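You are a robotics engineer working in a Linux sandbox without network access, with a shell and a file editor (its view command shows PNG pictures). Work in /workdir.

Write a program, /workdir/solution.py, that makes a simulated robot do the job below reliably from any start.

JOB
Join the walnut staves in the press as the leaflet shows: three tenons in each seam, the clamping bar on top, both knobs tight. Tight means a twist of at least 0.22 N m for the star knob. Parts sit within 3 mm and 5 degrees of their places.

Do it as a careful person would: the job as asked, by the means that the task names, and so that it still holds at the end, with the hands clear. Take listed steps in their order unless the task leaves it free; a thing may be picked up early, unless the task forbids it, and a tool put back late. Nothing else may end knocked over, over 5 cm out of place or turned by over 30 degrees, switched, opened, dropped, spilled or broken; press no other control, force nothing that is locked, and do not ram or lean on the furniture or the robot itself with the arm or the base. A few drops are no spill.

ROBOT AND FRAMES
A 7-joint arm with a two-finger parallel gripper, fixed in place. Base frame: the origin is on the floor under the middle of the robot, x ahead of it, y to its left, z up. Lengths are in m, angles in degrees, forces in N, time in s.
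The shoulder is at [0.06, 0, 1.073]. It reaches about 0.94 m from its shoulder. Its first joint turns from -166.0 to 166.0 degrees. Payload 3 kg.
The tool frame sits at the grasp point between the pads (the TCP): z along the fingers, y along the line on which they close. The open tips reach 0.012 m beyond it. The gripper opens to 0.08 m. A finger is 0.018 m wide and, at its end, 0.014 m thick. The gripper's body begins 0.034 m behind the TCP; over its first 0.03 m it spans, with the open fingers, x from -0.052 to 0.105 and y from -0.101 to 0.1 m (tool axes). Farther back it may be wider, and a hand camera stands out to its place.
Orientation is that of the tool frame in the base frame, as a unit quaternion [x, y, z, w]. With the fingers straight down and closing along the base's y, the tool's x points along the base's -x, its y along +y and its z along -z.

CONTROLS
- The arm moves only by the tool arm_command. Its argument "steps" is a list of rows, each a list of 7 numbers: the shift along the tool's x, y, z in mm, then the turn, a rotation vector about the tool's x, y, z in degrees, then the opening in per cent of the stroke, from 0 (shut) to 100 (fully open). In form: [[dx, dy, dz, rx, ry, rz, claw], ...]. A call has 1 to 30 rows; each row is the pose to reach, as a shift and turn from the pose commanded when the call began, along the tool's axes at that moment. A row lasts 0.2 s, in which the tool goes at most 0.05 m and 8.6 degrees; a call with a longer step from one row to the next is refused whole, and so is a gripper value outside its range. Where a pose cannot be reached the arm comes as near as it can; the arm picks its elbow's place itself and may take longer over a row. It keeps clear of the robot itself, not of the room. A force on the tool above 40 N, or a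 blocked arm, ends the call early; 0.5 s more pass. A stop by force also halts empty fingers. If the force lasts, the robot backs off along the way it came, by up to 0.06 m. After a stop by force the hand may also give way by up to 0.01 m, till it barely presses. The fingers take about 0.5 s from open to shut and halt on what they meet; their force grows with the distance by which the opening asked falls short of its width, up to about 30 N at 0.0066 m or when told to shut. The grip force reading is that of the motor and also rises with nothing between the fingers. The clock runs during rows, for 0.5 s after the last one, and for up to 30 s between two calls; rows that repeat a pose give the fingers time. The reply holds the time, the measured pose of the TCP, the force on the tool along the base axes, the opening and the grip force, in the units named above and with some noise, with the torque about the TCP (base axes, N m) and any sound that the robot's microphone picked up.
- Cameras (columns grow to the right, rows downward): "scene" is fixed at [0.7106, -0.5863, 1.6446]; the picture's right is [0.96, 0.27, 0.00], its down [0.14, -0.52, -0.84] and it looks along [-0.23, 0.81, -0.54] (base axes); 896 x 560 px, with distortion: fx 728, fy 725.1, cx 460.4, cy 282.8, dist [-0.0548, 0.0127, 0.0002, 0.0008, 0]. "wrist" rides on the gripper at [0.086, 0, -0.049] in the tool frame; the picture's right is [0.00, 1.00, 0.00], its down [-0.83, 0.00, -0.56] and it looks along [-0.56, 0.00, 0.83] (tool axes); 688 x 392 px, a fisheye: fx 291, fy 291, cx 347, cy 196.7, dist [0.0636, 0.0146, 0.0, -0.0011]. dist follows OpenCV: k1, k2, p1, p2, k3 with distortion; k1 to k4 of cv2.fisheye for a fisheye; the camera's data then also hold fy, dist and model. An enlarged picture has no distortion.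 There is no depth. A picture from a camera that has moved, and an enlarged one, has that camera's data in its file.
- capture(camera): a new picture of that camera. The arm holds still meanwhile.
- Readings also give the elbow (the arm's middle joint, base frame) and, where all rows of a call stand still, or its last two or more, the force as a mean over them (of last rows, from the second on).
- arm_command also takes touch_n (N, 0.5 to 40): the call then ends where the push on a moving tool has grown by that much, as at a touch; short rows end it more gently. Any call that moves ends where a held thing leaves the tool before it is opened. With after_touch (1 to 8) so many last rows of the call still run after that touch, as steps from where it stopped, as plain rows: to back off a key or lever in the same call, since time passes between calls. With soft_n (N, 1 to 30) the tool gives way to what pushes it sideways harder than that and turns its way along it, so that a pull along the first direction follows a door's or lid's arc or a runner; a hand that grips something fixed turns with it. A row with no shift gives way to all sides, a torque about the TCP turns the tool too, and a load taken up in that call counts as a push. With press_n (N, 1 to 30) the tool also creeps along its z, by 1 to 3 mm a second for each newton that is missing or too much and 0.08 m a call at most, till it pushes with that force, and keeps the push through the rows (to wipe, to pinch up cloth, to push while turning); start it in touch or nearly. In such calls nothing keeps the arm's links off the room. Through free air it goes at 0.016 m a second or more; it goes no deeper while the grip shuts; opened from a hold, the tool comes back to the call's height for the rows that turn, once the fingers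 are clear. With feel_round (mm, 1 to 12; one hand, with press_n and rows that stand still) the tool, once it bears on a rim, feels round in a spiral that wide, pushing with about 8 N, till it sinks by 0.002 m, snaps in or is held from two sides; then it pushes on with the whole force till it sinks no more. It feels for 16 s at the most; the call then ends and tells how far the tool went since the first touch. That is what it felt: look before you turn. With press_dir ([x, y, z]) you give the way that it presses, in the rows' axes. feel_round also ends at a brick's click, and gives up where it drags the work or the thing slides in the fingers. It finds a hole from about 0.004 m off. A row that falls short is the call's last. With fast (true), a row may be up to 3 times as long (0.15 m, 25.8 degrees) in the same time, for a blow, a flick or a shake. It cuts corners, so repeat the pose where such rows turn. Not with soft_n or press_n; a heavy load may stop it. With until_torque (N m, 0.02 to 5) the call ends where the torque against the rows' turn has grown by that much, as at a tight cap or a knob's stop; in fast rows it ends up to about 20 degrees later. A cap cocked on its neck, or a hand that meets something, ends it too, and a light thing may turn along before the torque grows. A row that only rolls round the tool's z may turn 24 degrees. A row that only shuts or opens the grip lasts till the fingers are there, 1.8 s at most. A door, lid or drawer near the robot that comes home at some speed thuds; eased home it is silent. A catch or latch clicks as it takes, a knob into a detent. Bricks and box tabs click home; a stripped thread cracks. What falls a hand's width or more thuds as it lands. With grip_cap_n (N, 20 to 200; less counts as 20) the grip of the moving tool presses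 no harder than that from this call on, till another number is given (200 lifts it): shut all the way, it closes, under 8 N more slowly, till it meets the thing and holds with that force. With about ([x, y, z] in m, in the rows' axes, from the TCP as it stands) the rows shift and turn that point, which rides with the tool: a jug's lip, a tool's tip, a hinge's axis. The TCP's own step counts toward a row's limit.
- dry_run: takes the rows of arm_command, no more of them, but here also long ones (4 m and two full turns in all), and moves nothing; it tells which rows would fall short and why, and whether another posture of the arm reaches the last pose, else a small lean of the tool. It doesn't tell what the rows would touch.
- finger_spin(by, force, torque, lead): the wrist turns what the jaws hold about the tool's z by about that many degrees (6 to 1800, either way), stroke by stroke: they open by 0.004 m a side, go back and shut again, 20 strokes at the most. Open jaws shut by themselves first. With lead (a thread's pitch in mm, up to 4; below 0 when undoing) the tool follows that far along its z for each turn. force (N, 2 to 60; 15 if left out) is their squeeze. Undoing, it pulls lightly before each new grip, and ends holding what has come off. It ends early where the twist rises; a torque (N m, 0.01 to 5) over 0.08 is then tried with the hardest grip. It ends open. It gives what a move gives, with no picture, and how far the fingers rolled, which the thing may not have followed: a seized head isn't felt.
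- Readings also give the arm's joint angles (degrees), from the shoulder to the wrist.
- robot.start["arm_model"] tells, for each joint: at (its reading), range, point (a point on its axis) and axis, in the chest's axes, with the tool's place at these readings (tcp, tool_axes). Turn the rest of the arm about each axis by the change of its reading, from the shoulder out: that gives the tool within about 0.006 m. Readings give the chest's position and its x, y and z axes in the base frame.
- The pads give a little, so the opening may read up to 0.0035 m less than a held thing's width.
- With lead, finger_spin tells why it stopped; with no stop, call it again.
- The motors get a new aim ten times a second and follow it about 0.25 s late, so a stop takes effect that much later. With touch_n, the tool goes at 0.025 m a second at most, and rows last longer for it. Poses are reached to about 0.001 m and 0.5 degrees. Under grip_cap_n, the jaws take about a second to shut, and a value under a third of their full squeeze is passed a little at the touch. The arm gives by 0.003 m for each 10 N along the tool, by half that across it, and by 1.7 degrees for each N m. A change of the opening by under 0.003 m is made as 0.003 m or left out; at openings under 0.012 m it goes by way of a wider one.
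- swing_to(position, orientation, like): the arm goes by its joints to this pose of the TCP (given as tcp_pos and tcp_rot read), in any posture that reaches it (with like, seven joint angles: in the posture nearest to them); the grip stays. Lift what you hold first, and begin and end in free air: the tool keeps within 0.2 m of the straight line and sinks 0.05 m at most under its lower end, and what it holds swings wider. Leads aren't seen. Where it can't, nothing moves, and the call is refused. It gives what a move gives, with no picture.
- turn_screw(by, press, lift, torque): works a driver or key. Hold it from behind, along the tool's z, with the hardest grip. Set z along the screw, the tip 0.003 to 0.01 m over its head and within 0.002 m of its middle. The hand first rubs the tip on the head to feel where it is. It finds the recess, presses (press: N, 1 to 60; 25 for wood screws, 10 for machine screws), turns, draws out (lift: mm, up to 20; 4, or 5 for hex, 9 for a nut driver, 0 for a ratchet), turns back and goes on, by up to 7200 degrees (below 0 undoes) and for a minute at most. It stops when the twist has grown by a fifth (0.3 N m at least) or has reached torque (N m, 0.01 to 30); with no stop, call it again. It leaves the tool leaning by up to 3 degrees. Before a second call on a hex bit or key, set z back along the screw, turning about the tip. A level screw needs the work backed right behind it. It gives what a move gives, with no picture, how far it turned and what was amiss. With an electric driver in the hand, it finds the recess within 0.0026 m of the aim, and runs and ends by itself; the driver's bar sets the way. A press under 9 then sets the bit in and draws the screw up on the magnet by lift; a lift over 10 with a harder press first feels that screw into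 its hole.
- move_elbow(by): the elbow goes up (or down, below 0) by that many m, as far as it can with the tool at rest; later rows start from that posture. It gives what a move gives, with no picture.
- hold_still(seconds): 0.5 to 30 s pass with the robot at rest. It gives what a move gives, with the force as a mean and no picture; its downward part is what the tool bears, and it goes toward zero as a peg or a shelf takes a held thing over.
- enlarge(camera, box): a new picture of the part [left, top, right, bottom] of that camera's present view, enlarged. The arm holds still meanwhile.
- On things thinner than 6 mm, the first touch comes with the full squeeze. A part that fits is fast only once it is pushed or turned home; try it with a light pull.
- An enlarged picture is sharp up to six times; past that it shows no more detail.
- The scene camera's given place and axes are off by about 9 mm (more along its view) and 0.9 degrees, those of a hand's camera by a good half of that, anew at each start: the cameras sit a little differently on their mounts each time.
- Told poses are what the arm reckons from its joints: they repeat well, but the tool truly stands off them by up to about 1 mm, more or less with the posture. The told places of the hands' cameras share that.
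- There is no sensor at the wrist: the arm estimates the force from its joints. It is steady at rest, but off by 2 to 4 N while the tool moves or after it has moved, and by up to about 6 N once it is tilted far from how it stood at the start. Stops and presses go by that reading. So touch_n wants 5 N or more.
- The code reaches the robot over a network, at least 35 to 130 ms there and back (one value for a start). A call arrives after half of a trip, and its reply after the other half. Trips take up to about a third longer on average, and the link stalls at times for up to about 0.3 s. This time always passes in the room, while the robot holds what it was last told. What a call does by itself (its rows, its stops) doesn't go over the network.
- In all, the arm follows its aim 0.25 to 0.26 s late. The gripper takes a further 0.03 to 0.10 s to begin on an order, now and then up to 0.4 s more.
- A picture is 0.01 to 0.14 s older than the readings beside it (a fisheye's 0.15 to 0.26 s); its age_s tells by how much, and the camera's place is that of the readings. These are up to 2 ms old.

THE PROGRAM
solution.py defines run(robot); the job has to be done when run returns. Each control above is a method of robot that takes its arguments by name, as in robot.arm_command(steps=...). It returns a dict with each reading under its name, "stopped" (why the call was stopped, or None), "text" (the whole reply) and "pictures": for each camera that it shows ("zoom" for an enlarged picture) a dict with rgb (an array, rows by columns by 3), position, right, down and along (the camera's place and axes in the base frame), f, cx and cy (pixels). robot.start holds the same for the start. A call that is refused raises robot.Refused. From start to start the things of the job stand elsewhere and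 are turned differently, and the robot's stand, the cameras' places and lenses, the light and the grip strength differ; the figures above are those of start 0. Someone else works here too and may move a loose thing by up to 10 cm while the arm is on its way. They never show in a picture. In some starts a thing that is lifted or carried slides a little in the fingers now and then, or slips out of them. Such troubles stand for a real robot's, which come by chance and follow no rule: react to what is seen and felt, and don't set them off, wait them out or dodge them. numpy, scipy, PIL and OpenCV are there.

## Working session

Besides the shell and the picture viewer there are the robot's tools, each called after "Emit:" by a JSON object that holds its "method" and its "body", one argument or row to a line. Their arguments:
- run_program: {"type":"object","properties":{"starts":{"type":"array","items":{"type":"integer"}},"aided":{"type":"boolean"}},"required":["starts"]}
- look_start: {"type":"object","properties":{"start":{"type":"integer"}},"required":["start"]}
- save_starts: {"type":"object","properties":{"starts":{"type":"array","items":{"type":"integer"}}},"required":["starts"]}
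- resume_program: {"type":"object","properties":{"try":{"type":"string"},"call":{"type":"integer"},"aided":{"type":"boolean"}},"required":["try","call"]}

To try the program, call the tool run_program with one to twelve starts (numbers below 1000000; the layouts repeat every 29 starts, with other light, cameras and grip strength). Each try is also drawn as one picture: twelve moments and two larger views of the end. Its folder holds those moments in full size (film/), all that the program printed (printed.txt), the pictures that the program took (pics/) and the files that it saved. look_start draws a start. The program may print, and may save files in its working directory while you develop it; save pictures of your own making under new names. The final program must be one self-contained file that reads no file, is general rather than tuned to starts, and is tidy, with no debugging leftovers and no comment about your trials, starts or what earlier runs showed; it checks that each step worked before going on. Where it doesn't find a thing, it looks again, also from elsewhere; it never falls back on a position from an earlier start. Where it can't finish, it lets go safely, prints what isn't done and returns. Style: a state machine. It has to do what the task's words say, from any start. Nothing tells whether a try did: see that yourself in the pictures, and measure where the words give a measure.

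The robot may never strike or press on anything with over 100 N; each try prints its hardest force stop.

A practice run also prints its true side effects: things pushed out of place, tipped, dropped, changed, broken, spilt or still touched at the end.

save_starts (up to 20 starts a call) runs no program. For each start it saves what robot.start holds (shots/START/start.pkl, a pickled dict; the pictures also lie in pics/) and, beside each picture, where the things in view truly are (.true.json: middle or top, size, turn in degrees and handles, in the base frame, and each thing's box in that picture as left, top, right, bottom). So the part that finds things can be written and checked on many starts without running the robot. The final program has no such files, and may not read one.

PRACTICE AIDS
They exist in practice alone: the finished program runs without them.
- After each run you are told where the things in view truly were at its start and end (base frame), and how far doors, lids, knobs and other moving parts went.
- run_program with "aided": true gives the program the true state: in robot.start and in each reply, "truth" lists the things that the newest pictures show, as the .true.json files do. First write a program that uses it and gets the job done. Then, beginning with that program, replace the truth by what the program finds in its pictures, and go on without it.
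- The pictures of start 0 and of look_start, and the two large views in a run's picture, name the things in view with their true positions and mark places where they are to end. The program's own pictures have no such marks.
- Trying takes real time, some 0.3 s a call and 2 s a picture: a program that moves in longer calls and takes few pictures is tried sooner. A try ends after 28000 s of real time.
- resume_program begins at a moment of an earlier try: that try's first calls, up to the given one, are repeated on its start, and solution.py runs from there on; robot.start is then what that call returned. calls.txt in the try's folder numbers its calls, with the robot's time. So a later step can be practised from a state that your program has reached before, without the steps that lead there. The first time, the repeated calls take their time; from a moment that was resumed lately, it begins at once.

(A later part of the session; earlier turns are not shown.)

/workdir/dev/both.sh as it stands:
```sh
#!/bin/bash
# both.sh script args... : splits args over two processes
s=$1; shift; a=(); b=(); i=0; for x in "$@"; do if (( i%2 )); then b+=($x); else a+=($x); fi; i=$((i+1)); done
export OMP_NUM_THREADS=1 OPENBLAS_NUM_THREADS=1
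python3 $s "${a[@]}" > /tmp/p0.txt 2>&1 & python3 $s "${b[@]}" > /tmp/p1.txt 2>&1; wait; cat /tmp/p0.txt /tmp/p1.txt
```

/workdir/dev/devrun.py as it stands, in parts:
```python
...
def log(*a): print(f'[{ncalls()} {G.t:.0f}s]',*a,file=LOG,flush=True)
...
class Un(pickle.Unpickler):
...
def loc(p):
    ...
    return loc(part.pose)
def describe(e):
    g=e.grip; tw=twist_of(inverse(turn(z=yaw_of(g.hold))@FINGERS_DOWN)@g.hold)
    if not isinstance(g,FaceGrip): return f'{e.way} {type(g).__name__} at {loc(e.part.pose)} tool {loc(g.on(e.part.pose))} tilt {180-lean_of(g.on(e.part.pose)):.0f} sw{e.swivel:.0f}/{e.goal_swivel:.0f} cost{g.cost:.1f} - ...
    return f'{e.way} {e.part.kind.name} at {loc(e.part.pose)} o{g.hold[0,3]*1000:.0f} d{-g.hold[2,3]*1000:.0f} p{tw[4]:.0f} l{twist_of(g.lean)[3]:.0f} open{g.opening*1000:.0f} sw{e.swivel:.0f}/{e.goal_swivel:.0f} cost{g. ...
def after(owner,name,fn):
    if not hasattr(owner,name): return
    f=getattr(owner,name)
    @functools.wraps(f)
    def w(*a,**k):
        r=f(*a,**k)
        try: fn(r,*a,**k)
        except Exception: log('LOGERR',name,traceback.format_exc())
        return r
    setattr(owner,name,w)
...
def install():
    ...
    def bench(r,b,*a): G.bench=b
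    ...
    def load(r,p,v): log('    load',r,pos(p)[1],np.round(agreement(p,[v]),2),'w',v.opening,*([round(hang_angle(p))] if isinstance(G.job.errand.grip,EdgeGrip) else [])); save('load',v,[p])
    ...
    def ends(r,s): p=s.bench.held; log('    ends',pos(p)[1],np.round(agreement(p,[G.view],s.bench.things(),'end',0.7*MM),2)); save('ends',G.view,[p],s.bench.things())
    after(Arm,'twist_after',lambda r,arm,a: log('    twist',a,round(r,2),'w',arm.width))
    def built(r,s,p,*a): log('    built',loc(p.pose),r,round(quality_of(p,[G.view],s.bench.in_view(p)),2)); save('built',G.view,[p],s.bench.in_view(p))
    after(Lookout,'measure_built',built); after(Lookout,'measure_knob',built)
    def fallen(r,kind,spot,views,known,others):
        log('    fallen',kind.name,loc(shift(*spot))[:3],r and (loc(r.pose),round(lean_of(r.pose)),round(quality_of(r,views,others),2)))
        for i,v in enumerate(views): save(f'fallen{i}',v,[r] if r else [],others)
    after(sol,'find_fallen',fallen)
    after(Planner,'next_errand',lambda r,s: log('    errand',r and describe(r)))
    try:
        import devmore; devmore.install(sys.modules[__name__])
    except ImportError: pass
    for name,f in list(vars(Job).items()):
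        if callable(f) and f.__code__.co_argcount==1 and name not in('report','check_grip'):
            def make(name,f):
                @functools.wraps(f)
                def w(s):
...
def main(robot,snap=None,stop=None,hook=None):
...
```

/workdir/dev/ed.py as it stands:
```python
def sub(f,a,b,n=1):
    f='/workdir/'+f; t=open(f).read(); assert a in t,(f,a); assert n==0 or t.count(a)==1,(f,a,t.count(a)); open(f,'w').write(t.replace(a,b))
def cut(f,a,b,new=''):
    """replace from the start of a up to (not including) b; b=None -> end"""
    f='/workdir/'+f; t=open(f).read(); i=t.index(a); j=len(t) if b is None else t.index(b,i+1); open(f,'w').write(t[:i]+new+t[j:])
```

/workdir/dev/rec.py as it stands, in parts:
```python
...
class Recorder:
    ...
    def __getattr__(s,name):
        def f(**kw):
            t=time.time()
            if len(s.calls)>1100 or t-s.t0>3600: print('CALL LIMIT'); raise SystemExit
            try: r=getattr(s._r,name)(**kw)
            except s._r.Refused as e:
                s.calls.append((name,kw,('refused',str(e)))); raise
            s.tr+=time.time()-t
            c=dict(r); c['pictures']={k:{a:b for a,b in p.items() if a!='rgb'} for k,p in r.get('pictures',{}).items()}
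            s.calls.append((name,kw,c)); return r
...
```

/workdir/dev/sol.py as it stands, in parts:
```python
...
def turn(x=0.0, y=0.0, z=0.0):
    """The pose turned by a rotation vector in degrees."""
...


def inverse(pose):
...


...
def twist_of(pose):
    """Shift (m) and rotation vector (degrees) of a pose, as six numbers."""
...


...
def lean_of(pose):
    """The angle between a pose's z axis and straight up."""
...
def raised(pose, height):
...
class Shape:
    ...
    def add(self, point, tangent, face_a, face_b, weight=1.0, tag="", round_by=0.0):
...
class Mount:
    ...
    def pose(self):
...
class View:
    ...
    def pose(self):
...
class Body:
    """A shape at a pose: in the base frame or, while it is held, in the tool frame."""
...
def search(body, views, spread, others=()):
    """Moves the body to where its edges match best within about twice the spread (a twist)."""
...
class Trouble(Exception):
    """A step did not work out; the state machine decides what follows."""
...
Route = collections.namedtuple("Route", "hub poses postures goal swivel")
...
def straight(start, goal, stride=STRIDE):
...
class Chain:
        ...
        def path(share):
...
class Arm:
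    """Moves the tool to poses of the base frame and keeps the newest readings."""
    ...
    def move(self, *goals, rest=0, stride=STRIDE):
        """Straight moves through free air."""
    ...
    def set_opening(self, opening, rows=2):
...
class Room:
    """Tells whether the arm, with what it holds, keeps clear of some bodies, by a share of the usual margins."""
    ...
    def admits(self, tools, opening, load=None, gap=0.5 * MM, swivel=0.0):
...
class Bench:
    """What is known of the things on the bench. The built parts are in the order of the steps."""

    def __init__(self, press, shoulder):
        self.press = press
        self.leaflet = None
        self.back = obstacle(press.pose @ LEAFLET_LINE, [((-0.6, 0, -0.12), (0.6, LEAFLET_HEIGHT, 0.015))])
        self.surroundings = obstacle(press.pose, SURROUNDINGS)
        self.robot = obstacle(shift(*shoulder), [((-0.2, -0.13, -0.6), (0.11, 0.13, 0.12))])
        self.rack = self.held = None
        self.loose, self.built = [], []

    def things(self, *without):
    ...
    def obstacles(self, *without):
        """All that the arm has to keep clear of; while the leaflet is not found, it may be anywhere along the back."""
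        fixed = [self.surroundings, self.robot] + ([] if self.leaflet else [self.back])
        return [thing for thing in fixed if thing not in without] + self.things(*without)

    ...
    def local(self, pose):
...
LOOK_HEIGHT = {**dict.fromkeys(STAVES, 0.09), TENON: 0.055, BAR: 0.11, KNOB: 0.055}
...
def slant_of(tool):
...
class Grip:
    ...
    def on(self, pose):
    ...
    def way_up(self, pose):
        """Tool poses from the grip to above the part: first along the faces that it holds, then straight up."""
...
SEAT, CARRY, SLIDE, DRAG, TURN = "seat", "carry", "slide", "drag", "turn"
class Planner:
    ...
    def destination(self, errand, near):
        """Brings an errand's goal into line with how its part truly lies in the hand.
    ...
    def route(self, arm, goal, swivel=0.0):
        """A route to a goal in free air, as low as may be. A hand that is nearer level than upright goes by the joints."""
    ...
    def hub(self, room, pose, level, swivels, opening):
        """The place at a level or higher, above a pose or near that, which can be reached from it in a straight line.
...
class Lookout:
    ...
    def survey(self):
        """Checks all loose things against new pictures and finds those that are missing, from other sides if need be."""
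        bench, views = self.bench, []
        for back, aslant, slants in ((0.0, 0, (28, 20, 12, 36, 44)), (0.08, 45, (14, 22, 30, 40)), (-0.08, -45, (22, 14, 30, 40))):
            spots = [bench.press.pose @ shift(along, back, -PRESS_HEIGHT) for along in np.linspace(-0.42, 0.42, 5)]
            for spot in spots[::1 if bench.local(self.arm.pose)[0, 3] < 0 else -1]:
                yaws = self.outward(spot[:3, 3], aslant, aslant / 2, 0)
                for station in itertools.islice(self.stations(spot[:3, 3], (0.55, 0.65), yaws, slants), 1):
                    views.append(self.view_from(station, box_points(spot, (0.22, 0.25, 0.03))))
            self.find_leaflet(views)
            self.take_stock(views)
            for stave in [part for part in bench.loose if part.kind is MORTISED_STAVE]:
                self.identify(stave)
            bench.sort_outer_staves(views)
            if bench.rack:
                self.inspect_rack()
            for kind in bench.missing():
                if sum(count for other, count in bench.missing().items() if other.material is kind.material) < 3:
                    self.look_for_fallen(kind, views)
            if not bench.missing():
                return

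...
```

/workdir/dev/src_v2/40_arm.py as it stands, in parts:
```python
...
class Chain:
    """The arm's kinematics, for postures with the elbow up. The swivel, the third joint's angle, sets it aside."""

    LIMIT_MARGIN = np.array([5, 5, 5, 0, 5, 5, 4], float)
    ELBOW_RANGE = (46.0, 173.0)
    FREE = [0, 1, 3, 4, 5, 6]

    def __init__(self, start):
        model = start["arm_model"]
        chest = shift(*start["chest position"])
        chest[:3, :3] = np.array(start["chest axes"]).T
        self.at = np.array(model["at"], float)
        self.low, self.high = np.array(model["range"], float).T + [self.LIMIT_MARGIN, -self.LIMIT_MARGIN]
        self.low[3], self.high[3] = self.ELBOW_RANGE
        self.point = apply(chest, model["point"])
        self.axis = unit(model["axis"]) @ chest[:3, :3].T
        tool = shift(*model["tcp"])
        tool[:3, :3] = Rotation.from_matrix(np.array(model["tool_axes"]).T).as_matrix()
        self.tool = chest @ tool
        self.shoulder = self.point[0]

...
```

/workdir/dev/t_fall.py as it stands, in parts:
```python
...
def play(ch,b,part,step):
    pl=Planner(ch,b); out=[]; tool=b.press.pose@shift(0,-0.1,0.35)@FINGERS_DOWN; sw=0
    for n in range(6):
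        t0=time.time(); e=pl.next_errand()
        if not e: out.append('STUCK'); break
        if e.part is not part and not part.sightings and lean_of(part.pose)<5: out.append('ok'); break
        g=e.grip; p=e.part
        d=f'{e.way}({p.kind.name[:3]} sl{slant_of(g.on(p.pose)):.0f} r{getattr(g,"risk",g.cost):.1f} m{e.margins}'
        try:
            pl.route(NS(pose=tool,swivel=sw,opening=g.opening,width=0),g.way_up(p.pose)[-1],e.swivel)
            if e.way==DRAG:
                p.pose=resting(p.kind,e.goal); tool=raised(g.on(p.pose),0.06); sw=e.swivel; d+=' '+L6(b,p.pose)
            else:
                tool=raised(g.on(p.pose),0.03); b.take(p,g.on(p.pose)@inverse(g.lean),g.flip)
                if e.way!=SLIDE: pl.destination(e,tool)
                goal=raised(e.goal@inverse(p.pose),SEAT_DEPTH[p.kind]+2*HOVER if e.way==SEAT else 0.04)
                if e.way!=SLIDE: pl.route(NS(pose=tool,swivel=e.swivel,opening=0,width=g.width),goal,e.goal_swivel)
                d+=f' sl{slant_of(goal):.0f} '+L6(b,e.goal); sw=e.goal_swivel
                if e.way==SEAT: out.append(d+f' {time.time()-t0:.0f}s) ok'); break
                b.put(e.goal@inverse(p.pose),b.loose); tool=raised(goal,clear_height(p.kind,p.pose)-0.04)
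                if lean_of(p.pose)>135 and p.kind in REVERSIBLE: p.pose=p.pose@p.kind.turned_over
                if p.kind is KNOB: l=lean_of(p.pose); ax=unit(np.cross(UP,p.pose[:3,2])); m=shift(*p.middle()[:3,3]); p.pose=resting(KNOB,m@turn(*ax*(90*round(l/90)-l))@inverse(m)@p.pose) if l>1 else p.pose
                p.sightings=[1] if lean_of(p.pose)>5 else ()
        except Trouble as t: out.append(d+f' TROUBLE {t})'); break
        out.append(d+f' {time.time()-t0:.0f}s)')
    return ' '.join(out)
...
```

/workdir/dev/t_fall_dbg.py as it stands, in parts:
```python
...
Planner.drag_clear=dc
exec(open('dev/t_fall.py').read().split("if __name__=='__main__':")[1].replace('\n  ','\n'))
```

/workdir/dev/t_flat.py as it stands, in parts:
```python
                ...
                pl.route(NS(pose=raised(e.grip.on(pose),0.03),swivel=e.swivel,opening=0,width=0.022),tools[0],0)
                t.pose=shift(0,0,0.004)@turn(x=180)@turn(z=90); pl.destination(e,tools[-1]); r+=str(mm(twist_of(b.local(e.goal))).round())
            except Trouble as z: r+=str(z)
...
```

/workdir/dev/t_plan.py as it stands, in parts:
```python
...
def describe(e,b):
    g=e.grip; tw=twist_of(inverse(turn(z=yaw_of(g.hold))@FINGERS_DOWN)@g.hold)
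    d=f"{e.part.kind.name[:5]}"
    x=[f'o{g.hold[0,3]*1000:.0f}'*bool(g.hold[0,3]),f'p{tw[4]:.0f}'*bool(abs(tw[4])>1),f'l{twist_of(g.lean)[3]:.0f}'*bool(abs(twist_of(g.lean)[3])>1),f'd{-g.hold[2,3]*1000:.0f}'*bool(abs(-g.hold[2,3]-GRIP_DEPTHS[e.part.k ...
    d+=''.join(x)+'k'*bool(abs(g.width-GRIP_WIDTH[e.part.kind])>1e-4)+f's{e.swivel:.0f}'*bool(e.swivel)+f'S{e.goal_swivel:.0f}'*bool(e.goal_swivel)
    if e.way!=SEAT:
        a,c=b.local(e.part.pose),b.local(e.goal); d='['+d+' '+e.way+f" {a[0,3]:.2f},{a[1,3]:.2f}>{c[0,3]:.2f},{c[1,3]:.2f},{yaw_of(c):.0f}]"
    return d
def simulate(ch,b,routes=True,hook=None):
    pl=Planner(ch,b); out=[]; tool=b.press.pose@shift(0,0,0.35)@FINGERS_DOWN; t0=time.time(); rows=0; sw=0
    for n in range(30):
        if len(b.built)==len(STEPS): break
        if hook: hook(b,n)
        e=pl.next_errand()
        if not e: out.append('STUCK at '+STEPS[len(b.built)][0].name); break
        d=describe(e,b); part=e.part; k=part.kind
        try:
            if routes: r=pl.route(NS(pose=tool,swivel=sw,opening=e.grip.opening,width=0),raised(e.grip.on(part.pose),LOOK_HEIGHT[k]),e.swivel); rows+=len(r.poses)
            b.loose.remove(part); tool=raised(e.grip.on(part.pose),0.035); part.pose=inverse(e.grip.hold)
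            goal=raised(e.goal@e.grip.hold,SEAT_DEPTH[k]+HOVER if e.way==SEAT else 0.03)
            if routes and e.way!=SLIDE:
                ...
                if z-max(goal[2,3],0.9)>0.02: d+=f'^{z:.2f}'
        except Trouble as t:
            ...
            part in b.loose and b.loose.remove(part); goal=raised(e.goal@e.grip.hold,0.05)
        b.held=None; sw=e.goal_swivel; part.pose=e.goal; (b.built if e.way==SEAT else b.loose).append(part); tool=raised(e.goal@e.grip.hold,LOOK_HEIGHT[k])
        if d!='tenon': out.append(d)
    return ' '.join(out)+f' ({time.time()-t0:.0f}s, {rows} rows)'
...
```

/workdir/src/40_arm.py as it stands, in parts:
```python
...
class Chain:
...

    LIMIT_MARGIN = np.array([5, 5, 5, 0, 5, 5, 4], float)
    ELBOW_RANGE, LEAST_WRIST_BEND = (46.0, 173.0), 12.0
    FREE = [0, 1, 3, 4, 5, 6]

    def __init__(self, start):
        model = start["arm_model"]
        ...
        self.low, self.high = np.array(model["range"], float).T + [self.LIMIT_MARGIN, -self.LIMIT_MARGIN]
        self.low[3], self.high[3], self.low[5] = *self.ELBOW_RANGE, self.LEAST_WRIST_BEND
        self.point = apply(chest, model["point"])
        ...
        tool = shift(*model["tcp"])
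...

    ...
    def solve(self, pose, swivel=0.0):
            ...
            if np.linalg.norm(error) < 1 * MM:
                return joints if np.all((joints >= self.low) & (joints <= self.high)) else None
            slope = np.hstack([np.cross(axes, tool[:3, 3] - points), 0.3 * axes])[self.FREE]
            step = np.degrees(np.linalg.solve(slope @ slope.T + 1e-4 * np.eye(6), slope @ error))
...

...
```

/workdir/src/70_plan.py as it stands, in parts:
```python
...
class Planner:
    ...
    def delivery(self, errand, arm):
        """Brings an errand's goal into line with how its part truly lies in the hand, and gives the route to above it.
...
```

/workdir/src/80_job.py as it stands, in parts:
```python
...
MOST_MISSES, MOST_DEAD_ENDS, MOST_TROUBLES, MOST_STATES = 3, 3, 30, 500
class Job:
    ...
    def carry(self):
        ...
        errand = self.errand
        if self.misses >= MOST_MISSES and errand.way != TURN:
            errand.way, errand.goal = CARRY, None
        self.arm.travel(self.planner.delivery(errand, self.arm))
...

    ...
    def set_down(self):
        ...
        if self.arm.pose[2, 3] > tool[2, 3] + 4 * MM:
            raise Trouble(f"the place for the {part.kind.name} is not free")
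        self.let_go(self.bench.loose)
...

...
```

```bash
cd /workdir; PYTHONPATH=dev python3 - <<'P'
from ed import *
sub('src/60_bench.py','''        self.loose, self.built = [], []
''','''        self.loose, self.built, self.felt = [], [], []
''')
sub('src/60_bench.py','''fixed = [self.surroundings, self.robot] +''','''fixed = [self.surroundings, self.robot, *self.felt] +''')
sub('src/60_bench.py','''    """What is known of the things on the bench. The built parts are in the order of the steps."""''','''    """What is known of the things on the bench: the loose parts, the built ones in their order, and what was only felt."""''')
sub('src/75_look.py','''        bench, views = self.bench, []
        for back, aslant''','''        bench, views = self.bench, []
        bench.felt.clear()
        for back, aslant''')
sub('src/80_job.py','''            raise Trouble(f"the place for the {part.kind.name} is not free")''','''            self.bench.felt.append(Body(part.shape, self.errand.goal))
            raise Trouble(f"the place for the {part.kind.name} is not free")''')
sub('src/80_job.py','''        if self.misses >= MOST_MISSES and errand.way != TURN:
            errand.way, errand.goal = CARRY, None''','''        if self.misses >= MOST_MISSES and errand.way == SEAT:
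            errand.way, errand.goal = CARRY, None''')
cut('dev/devrun.py','def describe(e):','def after(','''def describe(e):
    g=e.grip; t=g.on(e.part.pose); l=twist_of(g.lean)[3]
    return f'{e.way} {e.part.kind.name} {type(g).__name__[:4]} at {loc(e.part.pose)} lean{lean_of(e.part.pose):.0f} o{g.hold[0,3]*1000:.0f} slant{slant_of(t):.0f} l{l:.0f} sw{e.swivel:.0f} m{e.margins} cost{g.cost:.1f} -> {e.goal is not None and loc(e.goal)}'
''')
sub('dev/devrun.py',"    after(Planner,'next_errand'","    after(Planner,'delivery',lambda r,s,e,a: log('    deliver',e.way,loc(e.goal),'lean',round(lean_of(e.goal)),'slant',round(slant_of(r.goal)),'sw',r.swivel,'joints'*bool(r.postures),'miny',min([loc(p)[1] for p in r.poses]+[0])))\n    after(Planner,'next_errand'")
sub('dev/rec.py','len(s.calls)>1100 or t-s.t0>3600','len(s.calls)>1500 or t-s.t0>4200')
sub('dev/t_fall.py',"if e.way!=SLIDE: pl.destination(e,tool)","r=pl.delivery(e,NS(pose=tool,swivel=e.swivel,opening=0,width=g.width)) if e.way!=SLIDE else NS(swivel=0,postures=[])")
sub('dev/t_fall.py',"                if e.way!=SLIDE: pl.route(NS(pose=tool,swivel=e.swivel,opening=0,width=g.width),goal,e.goal_swivel)\n","")
sub('dev/t_fall.py',"sw=e.goal_swivel","sw=r.swivel")
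sub('dev/t_fall.py',"            pl.route(NS(pose=tool,swivel=sw,opening=g.opening,width=0),g.way_up(p.pose)[-1],e.swivel)","            if not pl.route(NS(pose=tool,swivel=sw,opening=g.opening,width=0),g.way_up(p.pose)[-1],e.swivel): raise Trouble('no way there')")
sub('dev/t_flat.py',"pl.destination(e,tools[-1])","pl.delivery(e,NS(pose=tools[-1],swivel=0,opening=0,width=0.022))")
sub('dev/t_plan.py',"+f'S{e.goal_swivel:.0f}'*bool(e.goal_swivel)","")
cut('dev/t_plan.py',"        try:\n","        if d!='tenon'","""        r=pl.route(NS(pose=tool,swivel=sw,opening=e.grip.opening,width=0),raised(e.grip.on(part.pose),LOOK_HEIGHT[k]),e.swivel); d+='' if r else ' NOROUTE'; d+='j'*bool(r and r.postures)
        b.loose.remove(part); tool=raised(e.grip.on(part.pose),0.035); part.pose=inverse(e.grip.hold); b.held=part; sw=e.swivel
        if e.way not in (SLIDE,DRAG):
            way=e.way; r=pl.delivery(e,NS(pose=tool,swivel=e.swivel,opening=0,width=e.grip.width)); sw=r.swivel; d+=' CHANGED'*(way!=e.way)
            rows+=len(r.poses); z=r.hub[2,3]; d+='J'*bool(len(r.postures)); y=min([b.local(p)[1,3] for p in r.poses]+[0]); d+=f'y{y*100:.0f}'*bool(y<-0.18)
        b.held=None; part.pose=e.goal; (b.built if e.way==SEAT else b.loose).append(part); tool=raised(e.goal@e.grip.hold,LOOK_HEIGHT[k])
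""")
P
cat > dev/devmore.py <<'P'
"""deliberate drops for testing the recovery: dev/drops.json = {start: {step: [share, roll, pitch]}}"""
import os,json,re
from sol import *
def install(dr):
    G=dr.G; m=re.search(r'start(\d+)',os.getcwd()); plan=json.load(open('/workdir/dev/drops.json')).get(m.group(1),{}) if m else {}
    travel=Arm.travel
    def w(arm,route):
        job=G.job; b=job.bench; done=job.__dict__.setdefault('dropped',set())
        step=b and str(len(b.built))
        if route and b and b.held and job.errand.way==SEAT and step in plan and step not in done and route.poses:
            done.add(step); share,roll,pitch=plan[step]; k=max(1,int(share*len(route.poses)))
            travel(arm,Route(route.hub,route.poses[:k],[],route.poses[k-1],0.0))
            here=arm.pose; room=Room(arm.chain,b.obstacles())
            for f in (1,-1,0.6,-0.6,0):
                t=here@turn(x=roll*f,y=pitch*f)
                if room.admits(straight(here,t) if f else [t],0.08,b.held,gap=0.003): break
            f and arm.move(t,rest=2)
            dr.log('DROP',b.held.kind.name,dr.loc(arm.pose@b.held.pose),f)
            arm.set_opening(min(0.08,arm.width+0.03),rows=4); arm.set_opening(0.0,rows=3); f and arm.move(here)
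            return travel(arm,Route(here,route.poses[k-1:],[],route.goal,route.swivel))
        return travel(arm,route)
    Arm.travel=w
P
cat > dev/drops.json <<'P'
{"30":{"1":[0.5,20,20],"4":[0.3,35,0],"6":[0.8,0,30],"14":[0.4,30,40]},
 "31":{"0":[0.2,35,0],"2":[0.3,20,0],"10":[0.7,10,20],"15":[0.3,35,-20]},
 "33":{"3":[0.6,20,20],"7":[0.4,20,20],"12":[0.2,35,0],"13":[0.3,35,0]},
 "35":{"1":[0.9,10,10],"5":[0.2,20,20],"8":[0.4,30,0],"14":[0.2,20,50]},
 "39":{"2":[0.7,20,20],"9":[0.5,20,20],"13":[0.2,40,0],"15":[0.5,35,30]},
 "42":{"0":[0.4,30,0],"3":[0.1,20,20],"11":[0.9,20,20],"14":[0.6,35,35]}}
P
./build.sh; cat > dev/stub.py <<'P'
import sys; sys.path.insert(0,'/workdir/dev')
def run(robot):
    import devrun; devrun.main(robot,stop=lambda job,name: job.troubles>=12)
P
cp dev/stub.py solution.py; timeout 500 dev/both.sh dev/t_plan.py $(seq 0 28) 2>&1 | cut -c1-230
```

```text
0 [baro18 carry 0.02,-0.10>0.48,-0.02,-90]y-21 firsto-18y-21 tenons25 inner innero-36p12 tenonl3s50 tenonl-3 tenonl9 last o-36y-21 baro18y-21 knoby-19 knoby-18 (17s, 467 rows)
2 [bars25 carry 0.02,-0.11>0.04,-0.15,-3] first inner innero36s50 last  bars50 knobs-50y-19 knobs25 (9s, 416 rows)
4 [baro18p-8 carry -0.01,-0.10>0.36,-0.17,180] firsto-18y-21 innero-36y-21 innero-36 last  bars25 knobs25y-19 knob (9s, 445 rows)
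6 [bar carry -0.02,-0.10>0.12,0.19,0] first tenons50 tenons25 inner tenons50 innero54y-21 tenons25 last  bars-25 knobs50 knobs25 (10s, 384 rows)
8 [knobp-8 carry 0.02,0.19>0.36,0.10,60] [bar carry -0.03,-0.12>-0.03,-0.14,1] first inner inner last  bar knobs25y-20 knobs25 (19s, 413 rows)
10 [bar carry -0.02,-0.10>0.00,-0.14,-2] firsto-18y-21 tenons25 inner innero-36 last  bar knobs25y-19 knob (8s, 397 rows)
12 [knobp-8d-1s50 carry -0.17,0.09>-0.24,-0.08,0] [baro18 carry 0.03,-0.10>0.28,0.10,0] first inner inners50 last  bars70 knobs25 knob (15s, 414 rows)
14 [knob carry 0.03,0.15>0.11,0.20,-94] [bars25 carry 0.02,-0.10>-0.01,-0.15,-3] first inner inner last  bars25 knobs-25 knob (20s, 393 rows)
16 [bar carry -0.02,-0.11>-0.04,-0.14,-0] first tenons25 tenons50 tenons50 inner innero-36 last  bar knobs25y-19 knobs25 (8s, 419 rows)
18 [bars25 carry -0.01,-0.10>0.08,0.16,0] first inner innero-36 last  bars-25 knobl-7s-25y-19 knobs25 (61s, 369 rows)
20 [bar carry -0.00,-0.09>-0.00,-0.14,0] firsto-36y-21 inner innero-18 last  bars25 knobs-25y-22 knobs-50y-20 (8s, 450 rows)
22 [bar carry -0.02,-0.11>0.24,-0.08,-0] first innero18d8 innero36 tenonl3 last  bar knobs25 knob (13s, 441 rows)
24 [bar carry 0.01,-0.12>0.01,-0.14,2] first inners70 innero36 last  bars25 knob knobs25 (7s, 397 rows)
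26 [bars25 carry 0.06,-0.12>0.06,-0.14,3] firsto-18y-21 inner innero36l13s70 last  bars25 knobs25y-21 knobs25y-20 (16s, 372 rows)
28 [knobp12k carry -0.05,0.14>-0.04,-0.17,0] [bar carry 0.03,-0.11>0.48,-0.02,-90] first innerl-7 innero-36p22l35d8s50j last  bary-21 knoby-20 knob (52s, 402 rows)
1 [baro18s25 carry -0.02,-0.10>0.24,-0.14,180] first tenons25 innero-18s70y-21 inner last  bars25 knobl-7s25y-19 knobs25 (67s, 458 rows)
3 [knobp12l7s70 carry -0.18,0.09>-0.12,-0.17,-60] [baro18 carry -0.02,-0.12>0.28,-0.20,180]y-20 first innero-36y-21 innero-54y-21 last  bars25y-20 knobs25y-19 knob (12s, 453 rows)
5 [bars25 carry -0.02,-0.09>0.08,0.16,0] first tenons25 tenons50 tenons70 inner tenons25 tenons25 inner last  bars-25 knobl7s25 knobs-50 (58s, 415 rows)
7 [knobp12d-1ks25 carry -0.14,0.09>-0.40,0.04,-60] [knob carry 0.03,0.11>0.08,-0.11,60] first inner inner last  bars25 knob knob (26s, 451 rows)
9 [bar carry -0.03,-0.11>0.52,-0.02,-90] firstl20d8s25 inner innero54p22y-21 last  bary-21 knoby-19 knob (6s, 422 rows)
11 [knobp22 carry -0.08,0.13>-0.08,-0.17,0] [bar carry 0.00,-0.10>0.36,-0.20,0]y-20 first tenons25 tenons70 innero-18 innero-54l13y-21 last  bary-20 knoby-20 knob (11s, 438 rows)
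13 [bars25 carry 0.01,-0.12>-0.00,-0.14,0] first tenons50 tenons25 inner tenons50 tenons25 innero-36y-21 tenons25 last  bars25 knobs50y-18 knoby-19 (7s, 385 rows)
15 [knob carry -0.04,0.17>0.24,0.19,0] [knobs-25 carry 0.11,0.11>0.16,0.20,165] first inner inners50y-21 last  barl7d2s50 knobs-25 knobs-25 (45s, 383 rows)
17 [bar carry -0.04,-0.12>-0.04,-0.14,-1] first inner inner last  bar knobs25y-20 knoby-23 (5s, 414 rows)
19 [baro-36p-8l-13d-4 carry 0.00,0.07>0.12,0.19,0] firsto-18y-21 tenons25 tenons25 innero-18 inner last  bars-25 knobs25 knobs25 (9s, 403 rows)
21 [bars25 carry 0.01,-0.10>0.08,0.19,0] first tenons25 tenons50 tenons50 innero-18y-21 tenons25 inner last  bars-25 knobs50 knobs-25 (8s, 448 rows)
23 [knobp-8d-1s50 carry -0.08,0.12>-0.24,-0.08,180] [bar carry 0.01,-0.11>-0.01,-0.15,-178] firstd8 innero-18s70 innero18l-13 tenonp-8d1 last  bar knoby-18 knob (10s, 453 rows)
25 [bar carry 0.01,-0.10>0.52,-0.02,-90] first inners-70 innerl-7 last  bary-21 knobs25 knobs-50y-19 (8s, 400 rows)
27 [bar carry 0.05,-0.09>0.32,0.10,0] firsto-18y-21 innero18d8s25 tenony-18 innerl20 tenony-20 last  bars50 knobs25 knobs25y-19 (13s, 363 rows)
```

```bash
cd /workdir; PYTHONPATH=dev python3 - <<'P'
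from ed import *
sub('src/40_arm.py','''    ELBOW_RANGE, LEAST_WRIST_BEND = (46.0, 173.0), 12.0
''','''    ELBOW_RANGE = (46.0, 173.0)
''')
sub('src/40_arm.py','''self.low[3], self.high[3], self.low[5] = *self.ELBOW_RANGE, self.LEAST_WRIST_BEND''','''self.low[3], self.high[3] = self.ELBOW_RANGE''')
sub('src/40_arm.py','''                return joints if np.all((joints >= self.low) & (joints <= self.high)) else None
''','''                wrist_may_flip = abs(joints[4]) > 70 and joints[5] < 15
                return joints if np.all((joints >= self.low) & (joints <= self.high)) and not wrist_may_flip else None
''')
P
./build.sh; timeout 500 dev/both.sh dev/t_plan.py 1 2 5 13 18 28 2>&1 | cut -c1-230
```

```text
1 [baro18 carry -0.02,-0.10>0.24,-0.14,180] first tenons25 innero-18s70y-21 inner last  bar knob knoby-19 (12s, 463 rows)
5 [bar carry -0.02,-0.09>0.08,0.16,0] first tenons25 tenons50 tenons70 inner tenons25 tenons25 inner last  bars-25 knob knob (8s, 415 rows)
18 [bar carry -0.01,-0.10>0.08,0.16,0] first inner innero-36 last  bars-25 knob knob (8s, 360 rows)
2 [bar carry 0.02,-0.11>0.04,-0.15,-3] first inner innero36s50 last  bar knoby-19 knob (12s, 416 rows)
13 [bar carry 0.01,-0.12>-0.00,-0.14,0] first inner innero-36y-21 last  bar knoby-18 knoby-19 (5s, 385 rows)
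28 [knobp12k carry -0.05,0.14>-0.04,-0.17,0] [bar carry 0.03,-0.11>0.48,-0.02,-90] first innerl-7 innero-36p22l35d8s50 last  bary-21 knoby-20 knob (51s, 402 rows)
```

Emit:
{"method": "run_program", "body": {
  "starts": [30,31,33,35,39,42,48,21]
}}

```text
start 30: the program ran to its end; ended at 1581 s after 843 calls; force stops 0; side effects: none; picture: runs/022_start30/film.png
truly, at the start (base frame, m): outer walnut stave middle [0.503, 0.344, 0.768], turned -2.0 degrees; small loose tenon middle [0.531, -0.336, 0.772], turned -55.0 degrees; small loose tenon middle [0.571, -0.308, 0.772], turned -55.0 degrees; small loose tenon middle [0.61, -0.281, 0.772], turned -55.0 degrees; inner walnut stave middle [0.545, 0.509, 0.768], turned -13.0 degrees; small loose tenon middle [0.555, -0.37, 0.772], turned -55.0 degrees; small loose tenon middle [0.595, -0.343, 0.772], turned -55.0 degrees; small loose tenon middle [0.634, -0.315, 0.772], turned -55.0 degrees; inner walnut stave middle [0.627, -0.209, 0.768], turned 0.0 degrees; small loose tenon middle [0.58, -0.405, 0.772], turned -55.0 degrees; small loose tenon middle [0.619, -0.377, 0.772], turned -55.0 degrees; small loose tenon middle [0.658, -0.35, 0.772], turned -55.0 degrees; outer walnut stave middle [0.49, 0.418, 0.768], turned 5.0 degrees; maple clamping bar middle [0.467, 0.081, 0.751], turned -91.0 degrees; star knob middle [0.4, 0.216, 0.751], turned -140.0 degrees; star knob middle [0.375, 0.033, 0.751], turned -55.0 degrees
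truly, at the end (base frame, m): outer walnut stave middle [0.562, 0.059, 0.786], turned -90.0 degrees; small loose tenon middle [0.693, 0.321, 0.744], turned 55.0 degrees; inner walnut stave middle [0.562, 0.059, 0.842], turned -90.0 degrees; small loose tenon middle [0.408, 0.044, 0.744], turned -145.0 degrees; inner walnut stave middle [0.562, 0.06, 0.898], turned 90.0 degrees; small loose tenon middle [0.562, 0.16, 0.925], turned -90.0 degrees; outer walnut stave middle [0.491, 0.416, 0.768], turned 4.0 degrees; maple clamping bar middle [0.422, -0.182, 0.751], turned -90.0 degrees; star knob middle [0.4, 0.216, 0.751], turned -140.0 degrees; star knob middle [0.375, 0.033, 0.751], turned -55.0 degrees; leaflet middle [0.813, 0.372, 0.873], turned -92.0 degrees
Trouble in state calibrate: the pictures of the press do not agree
Trouble in state carry: the tenon has left the fingers
Trouble in state check_seat: the tenon does not sit in its place
Trouble in state carry: the inner stave has left the fingers
Trouble in state check_seat: the inner stave does not sit in its place
Trouble in state carry: the tenon has left the fingers
Trouble in state check_seat: the tenon does not sit in its place
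Trouble in state choose: no tenon is within the hand's reach
Trouble in state choose: no tenon is within the hand's reach
Trouble in state upend: the tenon has left the fingers
Trouble in state choose: no tenon is within the hand's reach
Trouble in state choose: no tenon is within the hand's reach
stopped on purpose
real 1261s, of that in calls 1059s, 843 calls
sim time 1580.5

start 31: the program ran to its end; ended at 542 s after 344 calls; force stops 0; side effects: none; picture: runs/022_start31/film.png
truly, at the start (base frame, m): outer walnut stave middle [0.146, 0.58, 0.768], turned -130.0 degrees; small loose tenon middle [0.595, 0.166, 0.772], turned -41.0 degrees; small loose tenon middle [0.626, 0.202, 0.772], turned -41.0 degrees; small loose tenon middle [0.658, 0.239, 0.772], turned -41.0 degrees; inner walnut stave middle [0.033, 0.674, 0.768], turned 51.0 degrees; small loose tenon middle [0.627, 0.139, 0.772], turned -41.0 degrees; small loose tenon middle [0.658, 0.175, 0.772], turned -41.0 degrees; small loose tenon middle [0.689, 0.211, 0.772], turned -41.0 degrees; inner walnut stave middle [0.558, 0.25, 0.768], turned 43.0 degrees; small loose tenon middle [0.659, 0.111, 0.772], turned -41.0 degrees; small loose tenon middle [0.69, 0.147, 0.772], turned -41.0 degrees; small loose tenon middle [0.721, 0.184, 0.772], turned -41.0 degrees; outer walnut stave middle [0.099, 0.631, 0.768], turned 46.0 degrees; maple clamping bar middle [0.288, 0.35, 0.751], turned -48.0 degrees; star knob middle [0.17, 0.355, 0.751], turned 113.0 degrees; star knob middle [0.488, 0.079, 0.751], turned -58.0 degrees
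truly, at the end (base frame, m): outer walnut stave middle [0.566, 0.031, 0.89], turned -59.0 degrees; small loose tenon middle [0.595, 0.166, 0.772], turned -41.0 degrees; small loose tenon middle [0.626, 0.202, 0.772], turned -41.0 degrees; small loose tenon middle [0.658, 0.239, 0.772], turned -41.0 degrees; inner walnut stave middle [0.033, 0.674, 0.768], turned 51.0 degrees; small loose tenon middle [0.627, 0.139, 0.772], turned -41.0 degrees; small loose tenon middle [0.658, 0.175, 0.772], turned -41.0 degrees; small loose tenon middle [0.689, 0.211, 0.772], turned -41.0 degrees; inner walnut stave middle [0.558, 0.25, 0.768], turned 43.0 degrees; small loose tenon middle [0.659, 0.111, 0.772], turned -41.0 degrees; small loose tenon middle [0.69, 0.147, 0.772], turned -41.0 degrees; small loose tenon middle [0.721, 0.184, 0.772], turned -41.0 degrees; outer walnut stave middle [0.099, 0.631, 0.768], turned 46.0 degrees; maple clamping bar middle [0.279, 0.311, 0.751], turned -48.0 degrees; star knob middle [0.17, 0.355, 0.751], turned 113.0 degrees; star knob middle [0.488, 0.079, 0.751], turned -58.0 degrees
Trouble in state carry: the first outer stave has left the fingers
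Trouble in state check_seat: the first outer stave does not sit in its place
stopped on purpose
real 485s, of that in calls 425s, 344 calls
sim time 541.4

start 33: the program ran to its end; ended at 1340 s after 636 calls; force stops 1, the hardest at 40 N; side effects: none; picture: runs/022_start33/film.png
truly, at the start (base frame, m): outer walnut stave middle [0.121, 0.706, 0.768], turned 38.0 degrees; small loose tenon middle [0.527, 0.196, 0.772], turned -18.0 degrees; small loose tenon middle [0.541, 0.242, 0.772], turned -18.0 degrees; small loose tenon middle [0.556, 0.288, 0.772], turned -18.0 degrees; inner walnut stave middle [-0.022, 0.798, 0.768], turned 38.0 degrees; small loose tenon middle [0.567, 0.184, 0.772], turned -18.0 degrees; small loose tenon middle [0.582, 0.229, 0.772], turned -18.0 degrees; small loose tenon middle [0.596, 0.275, 0.772], turned -18.0 degrees; inner walnut stave middle [0.509, 0.372, 0.768], turned 57.0 degrees; small loose tenon middle [0.607, 0.171, 0.772], turned -18.0 degrees; small loose tenon middle [0.622, 0.217, 0.772], turned -18.0 degrees; small loose tenon middle [0.636, 0.262, 0.772], turned -18.0 degrees; outer walnut stave middle [0.065, 0.752, 0.768], turned 41.0 degrees; maple clamping bar middle [0.242, 0.481, 0.751], turned -45.0 degrees; star knob middle [0.277, 0.325, 0.751], turned -59.0 degrees; star knob middle [0.181, 0.452, 0.751], turned -9.0 degrees
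truly, at the end (base frame, m): outer walnut stave middle [0.32, 0.546, 0.786], turned -45.0 degrees; small loose tenon middle [0.416, 0.332, 0.744], turned 23.0 degrees; inner walnut stave middle [0.32, 0.545, 0.898], turned -45.0 degrees; inner walnut stave middle [0.321, 0.545, 0.842], turned -45.0 degrees; small loose tenon middle [0.27, 0.751, 0.744], turned 37.0 degrees; small loose tenon middle [0.25, 0.616, 0.925], turned -45.0 degrees; outer walnut stave middle [0.065, 0.752, 0.768], turned 41.0 degrees; maple clamping bar middle [0.456, 0.17, 0.751], turned 135.0 degrees; star knob middle [0.277, 0.325, 0.751], turned -59.0 degrees; star knob middle [0.181, 0.452, 0.751], turned -9.0 degrees; tenon holder middle [0.582, 0.229, 0.752], turned -18.0 degrees
Trouble in state carry: the tenon has left the fingers
Trouble in state check_seat: the tenon does not sit in its place
Trouble in state carry: there is no place for the inner stave
Trouble in state carry: there is no place for the inner stave
Trouble in state carry: there is no place for the inner stave
Trouble in state carry: the tenon has left the fingers
Trouble in state check_seat: the tenon does not sit in its place
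Trouble in state grasp: the fingers missed the tenon
Trouble in state upend: the tenon has left the fingers
Trouble in state upend: the tenon has left the fingers
Trouble in state choose: no tenon is within the hand's reach
Trouble in state upend: the tenon has left the fingers
stopped on purpose
real 1215s, of that in calls 936s, 636 calls
sim time 1339.7

start 35: the program ran to its end; ended at 1185 s after 671 calls; force stops 0; side effects: none; picture: runs/022_start35/film.png
truly, at the start (base frame, m): outer walnut stave middle [0.062, 0.65, 0.768], turned 49.0 degrees; small loose tenon middle [0.375, 0.191, 0.772], turned -42.0 degrees; small loose tenon middle [0.407, 0.227, 0.772], turned -42.0 degrees; small loose tenon middle [0.439, 0.262, 0.772], turned -42.0 degrees; inner walnut stave middle [-0.075, 0.819, 0.768], turned -117.0 degrees; small loose tenon middle [0.406, 0.163, 0.772], turned -42.0 degrees; small loose tenon middle [0.438, 0.199, 0.772], turned -42.0 degrees; small loose tenon middle [0.47, 0.234, 0.772], turned -42.0 degrees; inner walnut stave middle [0.68, 0.19, 0.768], turned -140.0 degrees; small loose tenon middle [0.438, 0.135, 0.772], turned -42.0 degrees; small loose tenon middle [0.47, 0.171, 0.772], turned -42.0 degrees; small loose tenon middle [0.502, 0.206, 0.772], turned -42.0 degrees; outer walnut stave middle [0.005, 0.719, 0.768], turned 46.0 degrees; maple clamping bar middle [0.196, 0.456, 0.751], turned -45.0 degrees; star knob middle [0.22, 0.346, 0.751], turned -57.0 degrees; star knob middle [0.144, 0.396, 0.751], turned -124.0 degrees
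truly, at the end (base frame, m): outer walnut stave middle [0.284, 0.511, 0.786], turned -45.0 degrees; small loose tenon middle [0.301, 0.458, 0.762], turned 48.0 degrees; inner walnut stave middle [-0.029, 0.764, 0.798], turned 111.0 degrees; small loose tenon middle [0.466, 0.202, 0.768], turned 27.0 degrees; small loose tenon middle [0.213, 0.583, 0.869], turned -45.0 degrees; inner walnut stave middle [0.284, 0.511, 0.842], turned -45.0 degrees; small loose tenon middle [0.284, 0.511, 0.869], turned -45.0 degrees; small loose tenon middle [0.355, 0.44, 0.869], turned 135.0 degrees; small loose tenon middle [0.502, 0.206, 0.772], turned -42.0 degrees; outer walnut stave middle [0.003, 0.732, 0.768], turned 43.0 degrees; maple clamping bar middle [0.534, 0.53, 0.751], turned 135.0 degrees; star knob middle [0.22, 0.346, 0.751], turned -57.0 degrees; star knob middle [0.144, 0.396, 0.751], turned -124.0 degrees; leaflet middle [0.215, 0.92, 0.873], turned -47.0 degrees
Trouble in state carry: the tenon has left the fingers
Trouble in state check_seat: the tenon does not sit in its place
Trouble in state carry: the tenon has left the fingers
Trouble in state check_seat: the tenon does not sit in its place
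Trouble in state carry: the inner stave has left the fingers
Trouble in state check_seat: the inner stave does not sit in its place
Trouble in state choose: no inner stave is to be found
stopped on purpose
real 1021s, of that in calls 872s, 671 calls
sim time 1184.7

start 39: the program ran to its end; ended at 2059 s after 1059 calls; force stops 1, the hardest at 40 N; side effects: pn tenon7 on the floor; picture: runs/022_start39/film.png
truly, at the start (base frame, m): outer walnut stave middle [0.643, 0.333, 0.768], turned -1.0 degrees; small loose tenon middle [0.673, -0.283, 0.772], turned -104.0 degrees; small loose tenon middle [0.72, -0.295, 0.772], turned -104.0 degrees; small loose tenon middle [0.767, -0.306, 0.772], turned -104.0 degrees; inner walnut stave middle [0.637, 0.533, 0.768], turned -160.0 degrees; small loose tenon middle [0.663, -0.324, 0.772], turned -104.0 degrees; small loose tenon middle [0.71, -0.335, 0.772], turned -104.0 degrees; small loose tenon middle [0.757, -0.347, 0.772], turned -104.0 degrees; inner walnut stave middle [0.642, -0.206, 0.768], turned -2.0 degrees; small loose tenon middle [0.653, -0.365, 0.772], turned -104.0 degrees; small loose tenon middle [0.7, -0.376, 0.772], turned -104.0 degrees; small loose tenon middle [0.747, -0.388, 0.772], turned -104.0 degrees; outer walnut stave middle [0.616, 0.422, 0.768], turned 5.0 degrees; maple clamping bar middle [0.556, 0.078, 0.751], turned -92.0 degrees; star knob middle [0.47, 0.16, 0.751], turned -40.0 degrees; star knob middle [0.544, -0.353, 0.751], turned -142.0 degrees
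truly, at the end (base frame, m): outer walnut stave middle [0.662, 0.059, 0.786], turned -90.0 degrees; small loose tenon middle [0.662, 0.161, 0.925], turned 90.0 degrees; small loose tenon middle [0.556, -0.101, 0.744], turned -160.0 degrees; inner walnut stave middle [0.662, 0.061, 0.842], turned 90.0 degrees; inner walnut stave middle [0.662, 0.061, 0.898], turned -90.0 degrees; outer walnut stave middle [0.616, 0.422, 0.768], turned 5.0 degrees; maple clamping bar middle [0.52, 0.095, 0.751], turned -92.0 degrees; star knob middle [0.47, 0.16, 0.751], turned -40.0 degrees; star knob middle [0.544, -0.353, 0.751], turned -142.0 degrees
Trouble in state carry: the tenon has left the fingers
Trouble in state check_seat: the tenon does not sit in its place
Trouble in state upend: the tenon has left the fingers
Trouble in state carry: the tenon has left the fingers
Trouble in state check_seat: the tenon does not sit in its place
Trouble in state choose: no tenon is within the hand's reach
Trouble in state choose: no tenon is within the hand's reach
Trouble in state choose: no tenon is within the hand's reach
Not fitted: tenon, tenon, last outer stave, bar, knob, knob
The knobs are not tight.
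real 1485s, of that in calls 1215s, 1059 calls
sim time 2058.6

start 42: the program ran to its end; ended at 479 s after 272 calls; force stops 0; side effects: pn stave0 on the floor; picture: runs/022_start42/film.png
truly, at the start (base frame, m): outer walnut stave middle [0.501, 0.46, 0.768], turned -1.0 degrees; small loose tenon middle [0.384, -0.115, 0.772], turned -82.0 degrees; small loose tenon middle [0.431, -0.108, 0.772], turned -82.0 degrees; small loose tenon middle [0.479, -0.101, 0.772], turned -82.0 degrees; inner walnut stave middle [0.513, 0.681, 0.768], turned 13.0 degrees; small loose tenon middle [0.39, -0.156, 0.772], turned -82.0 degrees; small loose tenon middle [0.437, -0.149, 0.772], turned -82.0 degrees; small loose tenon middle [0.485, -0.142, 0.772], turned -82.0 degrees; inner walnut stave middle [0.514, -0.038, 0.768], turned 3.0 degrees; small loose tenon middle [0.396, -0.198, 0.772], turned -82.0 degrees; small loose tenon middle [0.443, -0.191, 0.772], turned -82.0 degrees; small loose tenon middle [0.491, -0.184, 0.772], turned -82.0 degrees; outer walnut stave middle [0.506, 0.57, 0.768], turned -1.0 degrees; maple clamping bar middle [0.444, 0.195, 0.751], turned -94.0 degrees; star knob middle [0.36, 0.176, 0.751], turned -156.0 degrees; star knob middle [0.369, 0.365, 0.751], turned -16.0 degrees
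truly, at the end (base frame, m): outer walnut stave middle [-0.298, 0.457, 0.012], turned 163.0 degrees; small loose tenon middle [0.384, -0.115, 0.772], turned -82.0 degrees; small loose tenon middle [0.431, -0.108, 0.772], turned -82.0 degrees; small loose tenon middle [0.479, -0.101, 0.772], turned -82.0 degrees; inner walnut stave middle [0.513, 0.681, 0.768], turned 13.0 degrees; small loose tenon middle [0.39, -0.156, 0.772], turned -82.0 degrees; small loose tenon middle [0.437, -0.149, 0.772], turned -82.0 degrees; small loose tenon middle [0.485, -0.142, 0.772], turned -82.0 degrees; inner walnut stave middle [0.514, -0.038, 0.768], turned 3.0 degrees; small loose tenon middle [0.396, -0.198, 0.772], turned -82.0 degrees; small loose tenon middle [0.443, -0.191, 0.772], turned -82.0 degrees; small loose tenon middle [0.491, -0.184, 0.772], turned -82.0 degrees; outer walnut stave middle [0.506, 0.57, 0.768], turned -1.0 degrees; maple clamping bar middle [0.424, 0.232, 0.751], turned -94.0 degrees; star knob middle [0.36, 0.176, 0.751], turned -156.0 degrees; star knob middle [0.365, 0.341, 0.755], turned -16.0 degrees
Trouble in state carry: the first outer stave has left the fingers
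Trouble in state check_seat: the first outer stave does not sit in its place
Trouble in state choose: no first outer stave is to be found
Trouble in state choose: no first outer stave is to be found
Trouble in state choose: no first outer stave is to be found
Not fitted: first outer stave, tenon, tenon, tenon, inner stave, tenon, tenon, tenon, inner stave, tenon, tenon, tenon, last outer stave, bar, knob, knob
The knobs are not tight.
real 452s, of that in calls 370s, 272 calls
sim time 479.2

start 48: the program ran to its end; ended at 800 s after 343 calls; force stops 0; side effects: pn tenon7 is still touched; picture: runs/022_start48/film.png
truly, at the start (base frame, m): outer walnut stave middle [0.591, 0.302, 0.768], turned -8.0 degrees; small loose tenon middle [0.6, -0.254, 0.772], turned -124.0 degrees; small loose tenon middle [0.64, -0.281, 0.772], turned -124.0 degrees; small loose tenon middle [0.68, -0.308, 0.772], turned -124.0 degrees; inner walnut stave middle [0.583, 0.551, 0.768], turned -14.0 degrees; small loose tenon middle [0.577, -0.289, 0.772], turned -124.0 degrees; small loose tenon middle [0.616, -0.316, 0.772], turned -124.0 degrees; small loose tenon middle [0.656, -0.343, 0.772], turned -124.0 degrees; inner walnut stave middle [0.575, -0.181, 0.768], turned -4.0 degrees; small loose tenon middle [0.553, -0.323, 0.772], turned -124.0 degrees; small loose tenon middle [0.593, -0.35, 0.772], turned -124.0 degrees; small loose tenon middle [0.632, -0.377, 0.772], turned -124.0 degrees; outer walnut stave middle [0.575, 0.409, 0.768], turned 3.0 degrees; maple clamping bar middle [0.682, 0.059, 0.751], turned -91.0 degrees; star knob middle [0.508, -0.033, 0.751], turned 127.0 degrees; star knob middle [0.493, 0.053, 0.751], turned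 80.0 degrees
truly, at the end (base frame, m): outer walnut stave middle [0.599, 0.058, 0.792], turned -92.0 degrees; small loose tenon middle [0.6, -0.254, 0.772], turned -124.0 degrees; small loose tenon middle [0.64, -0.281, 0.772], turned -124.0 degrees; small loose tenon middle [0.68, -0.308, 0.772], turned -124.0 degrees; inner walnut stave middle [0.583, 0.551, 0.768], turned -14.0 degrees; small loose tenon middle [0.577, -0.289, 0.772], turned -124.0 degrees; small loose tenon middle [0.616, -0.316, 0.772], turned -124.0 degrees; small loose tenon middle [0.656, -0.343, 0.772], turned -124.0 degrees; inner walnut stave middle [0.575, -0.181, 0.768], turned -4.0 degrees; small loose tenon middle [0.553, -0.323, 0.772], turned -124.0 degrees; small loose tenon middle [0.616, 0.058, 0.857], turned -90.0 degrees; small loose tenon middle [0.575, 0.159, 0.792], turned 89.0 degrees; outer walnut stave middle [0.575, 0.409, 0.768], turned 3.0 degrees; maple clamping bar middle [0.682, 0.059, 0.751], turned -91.0 degrees; star knob middle [0.508, -0.033, 0.751], turned 127.0 degrees; star knob middle [0.493, 0.053, 0.751], turned 80.0 degrees
Trouble in state calibrate: the pictures of the press do not agree
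Trouble in state calibrate: the pictures of the press do not agree
Trouble in state check_seat: the tenon does not sit in its place
Trouble in state check_seat: the tenon does not sit in its place
Trouble in state seat: the tenon does not go down into its seat
Trouble in state seat: the tenon does not go down into its seat
Trouble in state seat: the tenon does not go down into its seat
Trouble in state seat: the tenon does not go down into its seat
Trouble in state seat: the tenon does not go down into its seat
Trouble in state seat: the tenon does not go down into its seat
Trouble in state seat: the tenon does not go down into its seat
Trouble in state seat: the tenon does not go down into its seat
stopped on purpose
real 811s, of that in calls 677s, 343 calls
sim time 799.6

start 21: the program ran to its end; ended at 1404 s after 558 calls; force stops 0; side effects: none; picture: runs/022_start21/film.png
truly, at the start (base frame, m): outer walnut stave middle [0.555, 0.265, 0.768], turned 170.0 degrees; small loose tenon middle [0.61, -0.297, 0.772], turned -103.0 degrees; small loose tenon middle [0.657, -0.308, 0.772], turned -103.0 degrees; small loose tenon middle [0.703, -0.319, 0.772], turned -103.0 degrees; inner walnut stave middle [0.591, 0.507, 0.768], turned -164.0 degrees; small loose tenon middle [0.6, -0.338, 0.772], turned -103.0 degrees; small loose tenon middle [0.647, -0.349, 0.772], turned -103.0 degrees; small loose tenon middle [0.694, -0.36, 0.772], turned -103.0 degrees; inner walnut stave middle [0.583, -0.231, 0.768], turned -1.0 degrees; small loose tenon middle [0.59, -0.378, 0.772], turned -103.0 degrees; small loose tenon middle [0.637, -0.39, 0.772], turned -103.0 degrees; small loose tenon middle [0.684, -0.401, 0.772], turned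 -103.0 degrees; outer walnut stave middle [0.549, 0.367, 0.768], turned -3.0 degrees; maple clamping bar middle [0.511, -0.004, 0.751], turned -86.0 degrees; star knob middle [0.435, 0.053, 0.751], turned 138.0 degrees; star knob middle [0.44, -0.143, 0.751], turned 73.0 degrees
truly, at the end (base frame, m): outer walnut stave middle [0.612, 0.01, 0.786], turned 90.0 degrees; inner walnut stave middle [0.613, 0.01, 0.898], turned 90.0 degrees; inner walnut stave middle [0.612, 0.01, 0.842], turned 90.0 degrees; outer walnut stave middle [0.613, 0.01, 0.954], turned -90.0 degrees; maple clamping bar middle [0.613, 0.01, 0.993], turned -90.0 degrees; star knob middle [0.612, 0.184, 1.015], turned -156.0 degrees; star knob middle [0.612, -0.164, 1.015], turned 60.0 degrees
Trouble in state carry: the arm was stopped: stopped in row 15: the held thing left the tool; the commanded pose is now the measured one
The panel is joined and both knobs are tight.
real 1144s, of that in calls 1028s, 558 calls
sim time 1404.3
```

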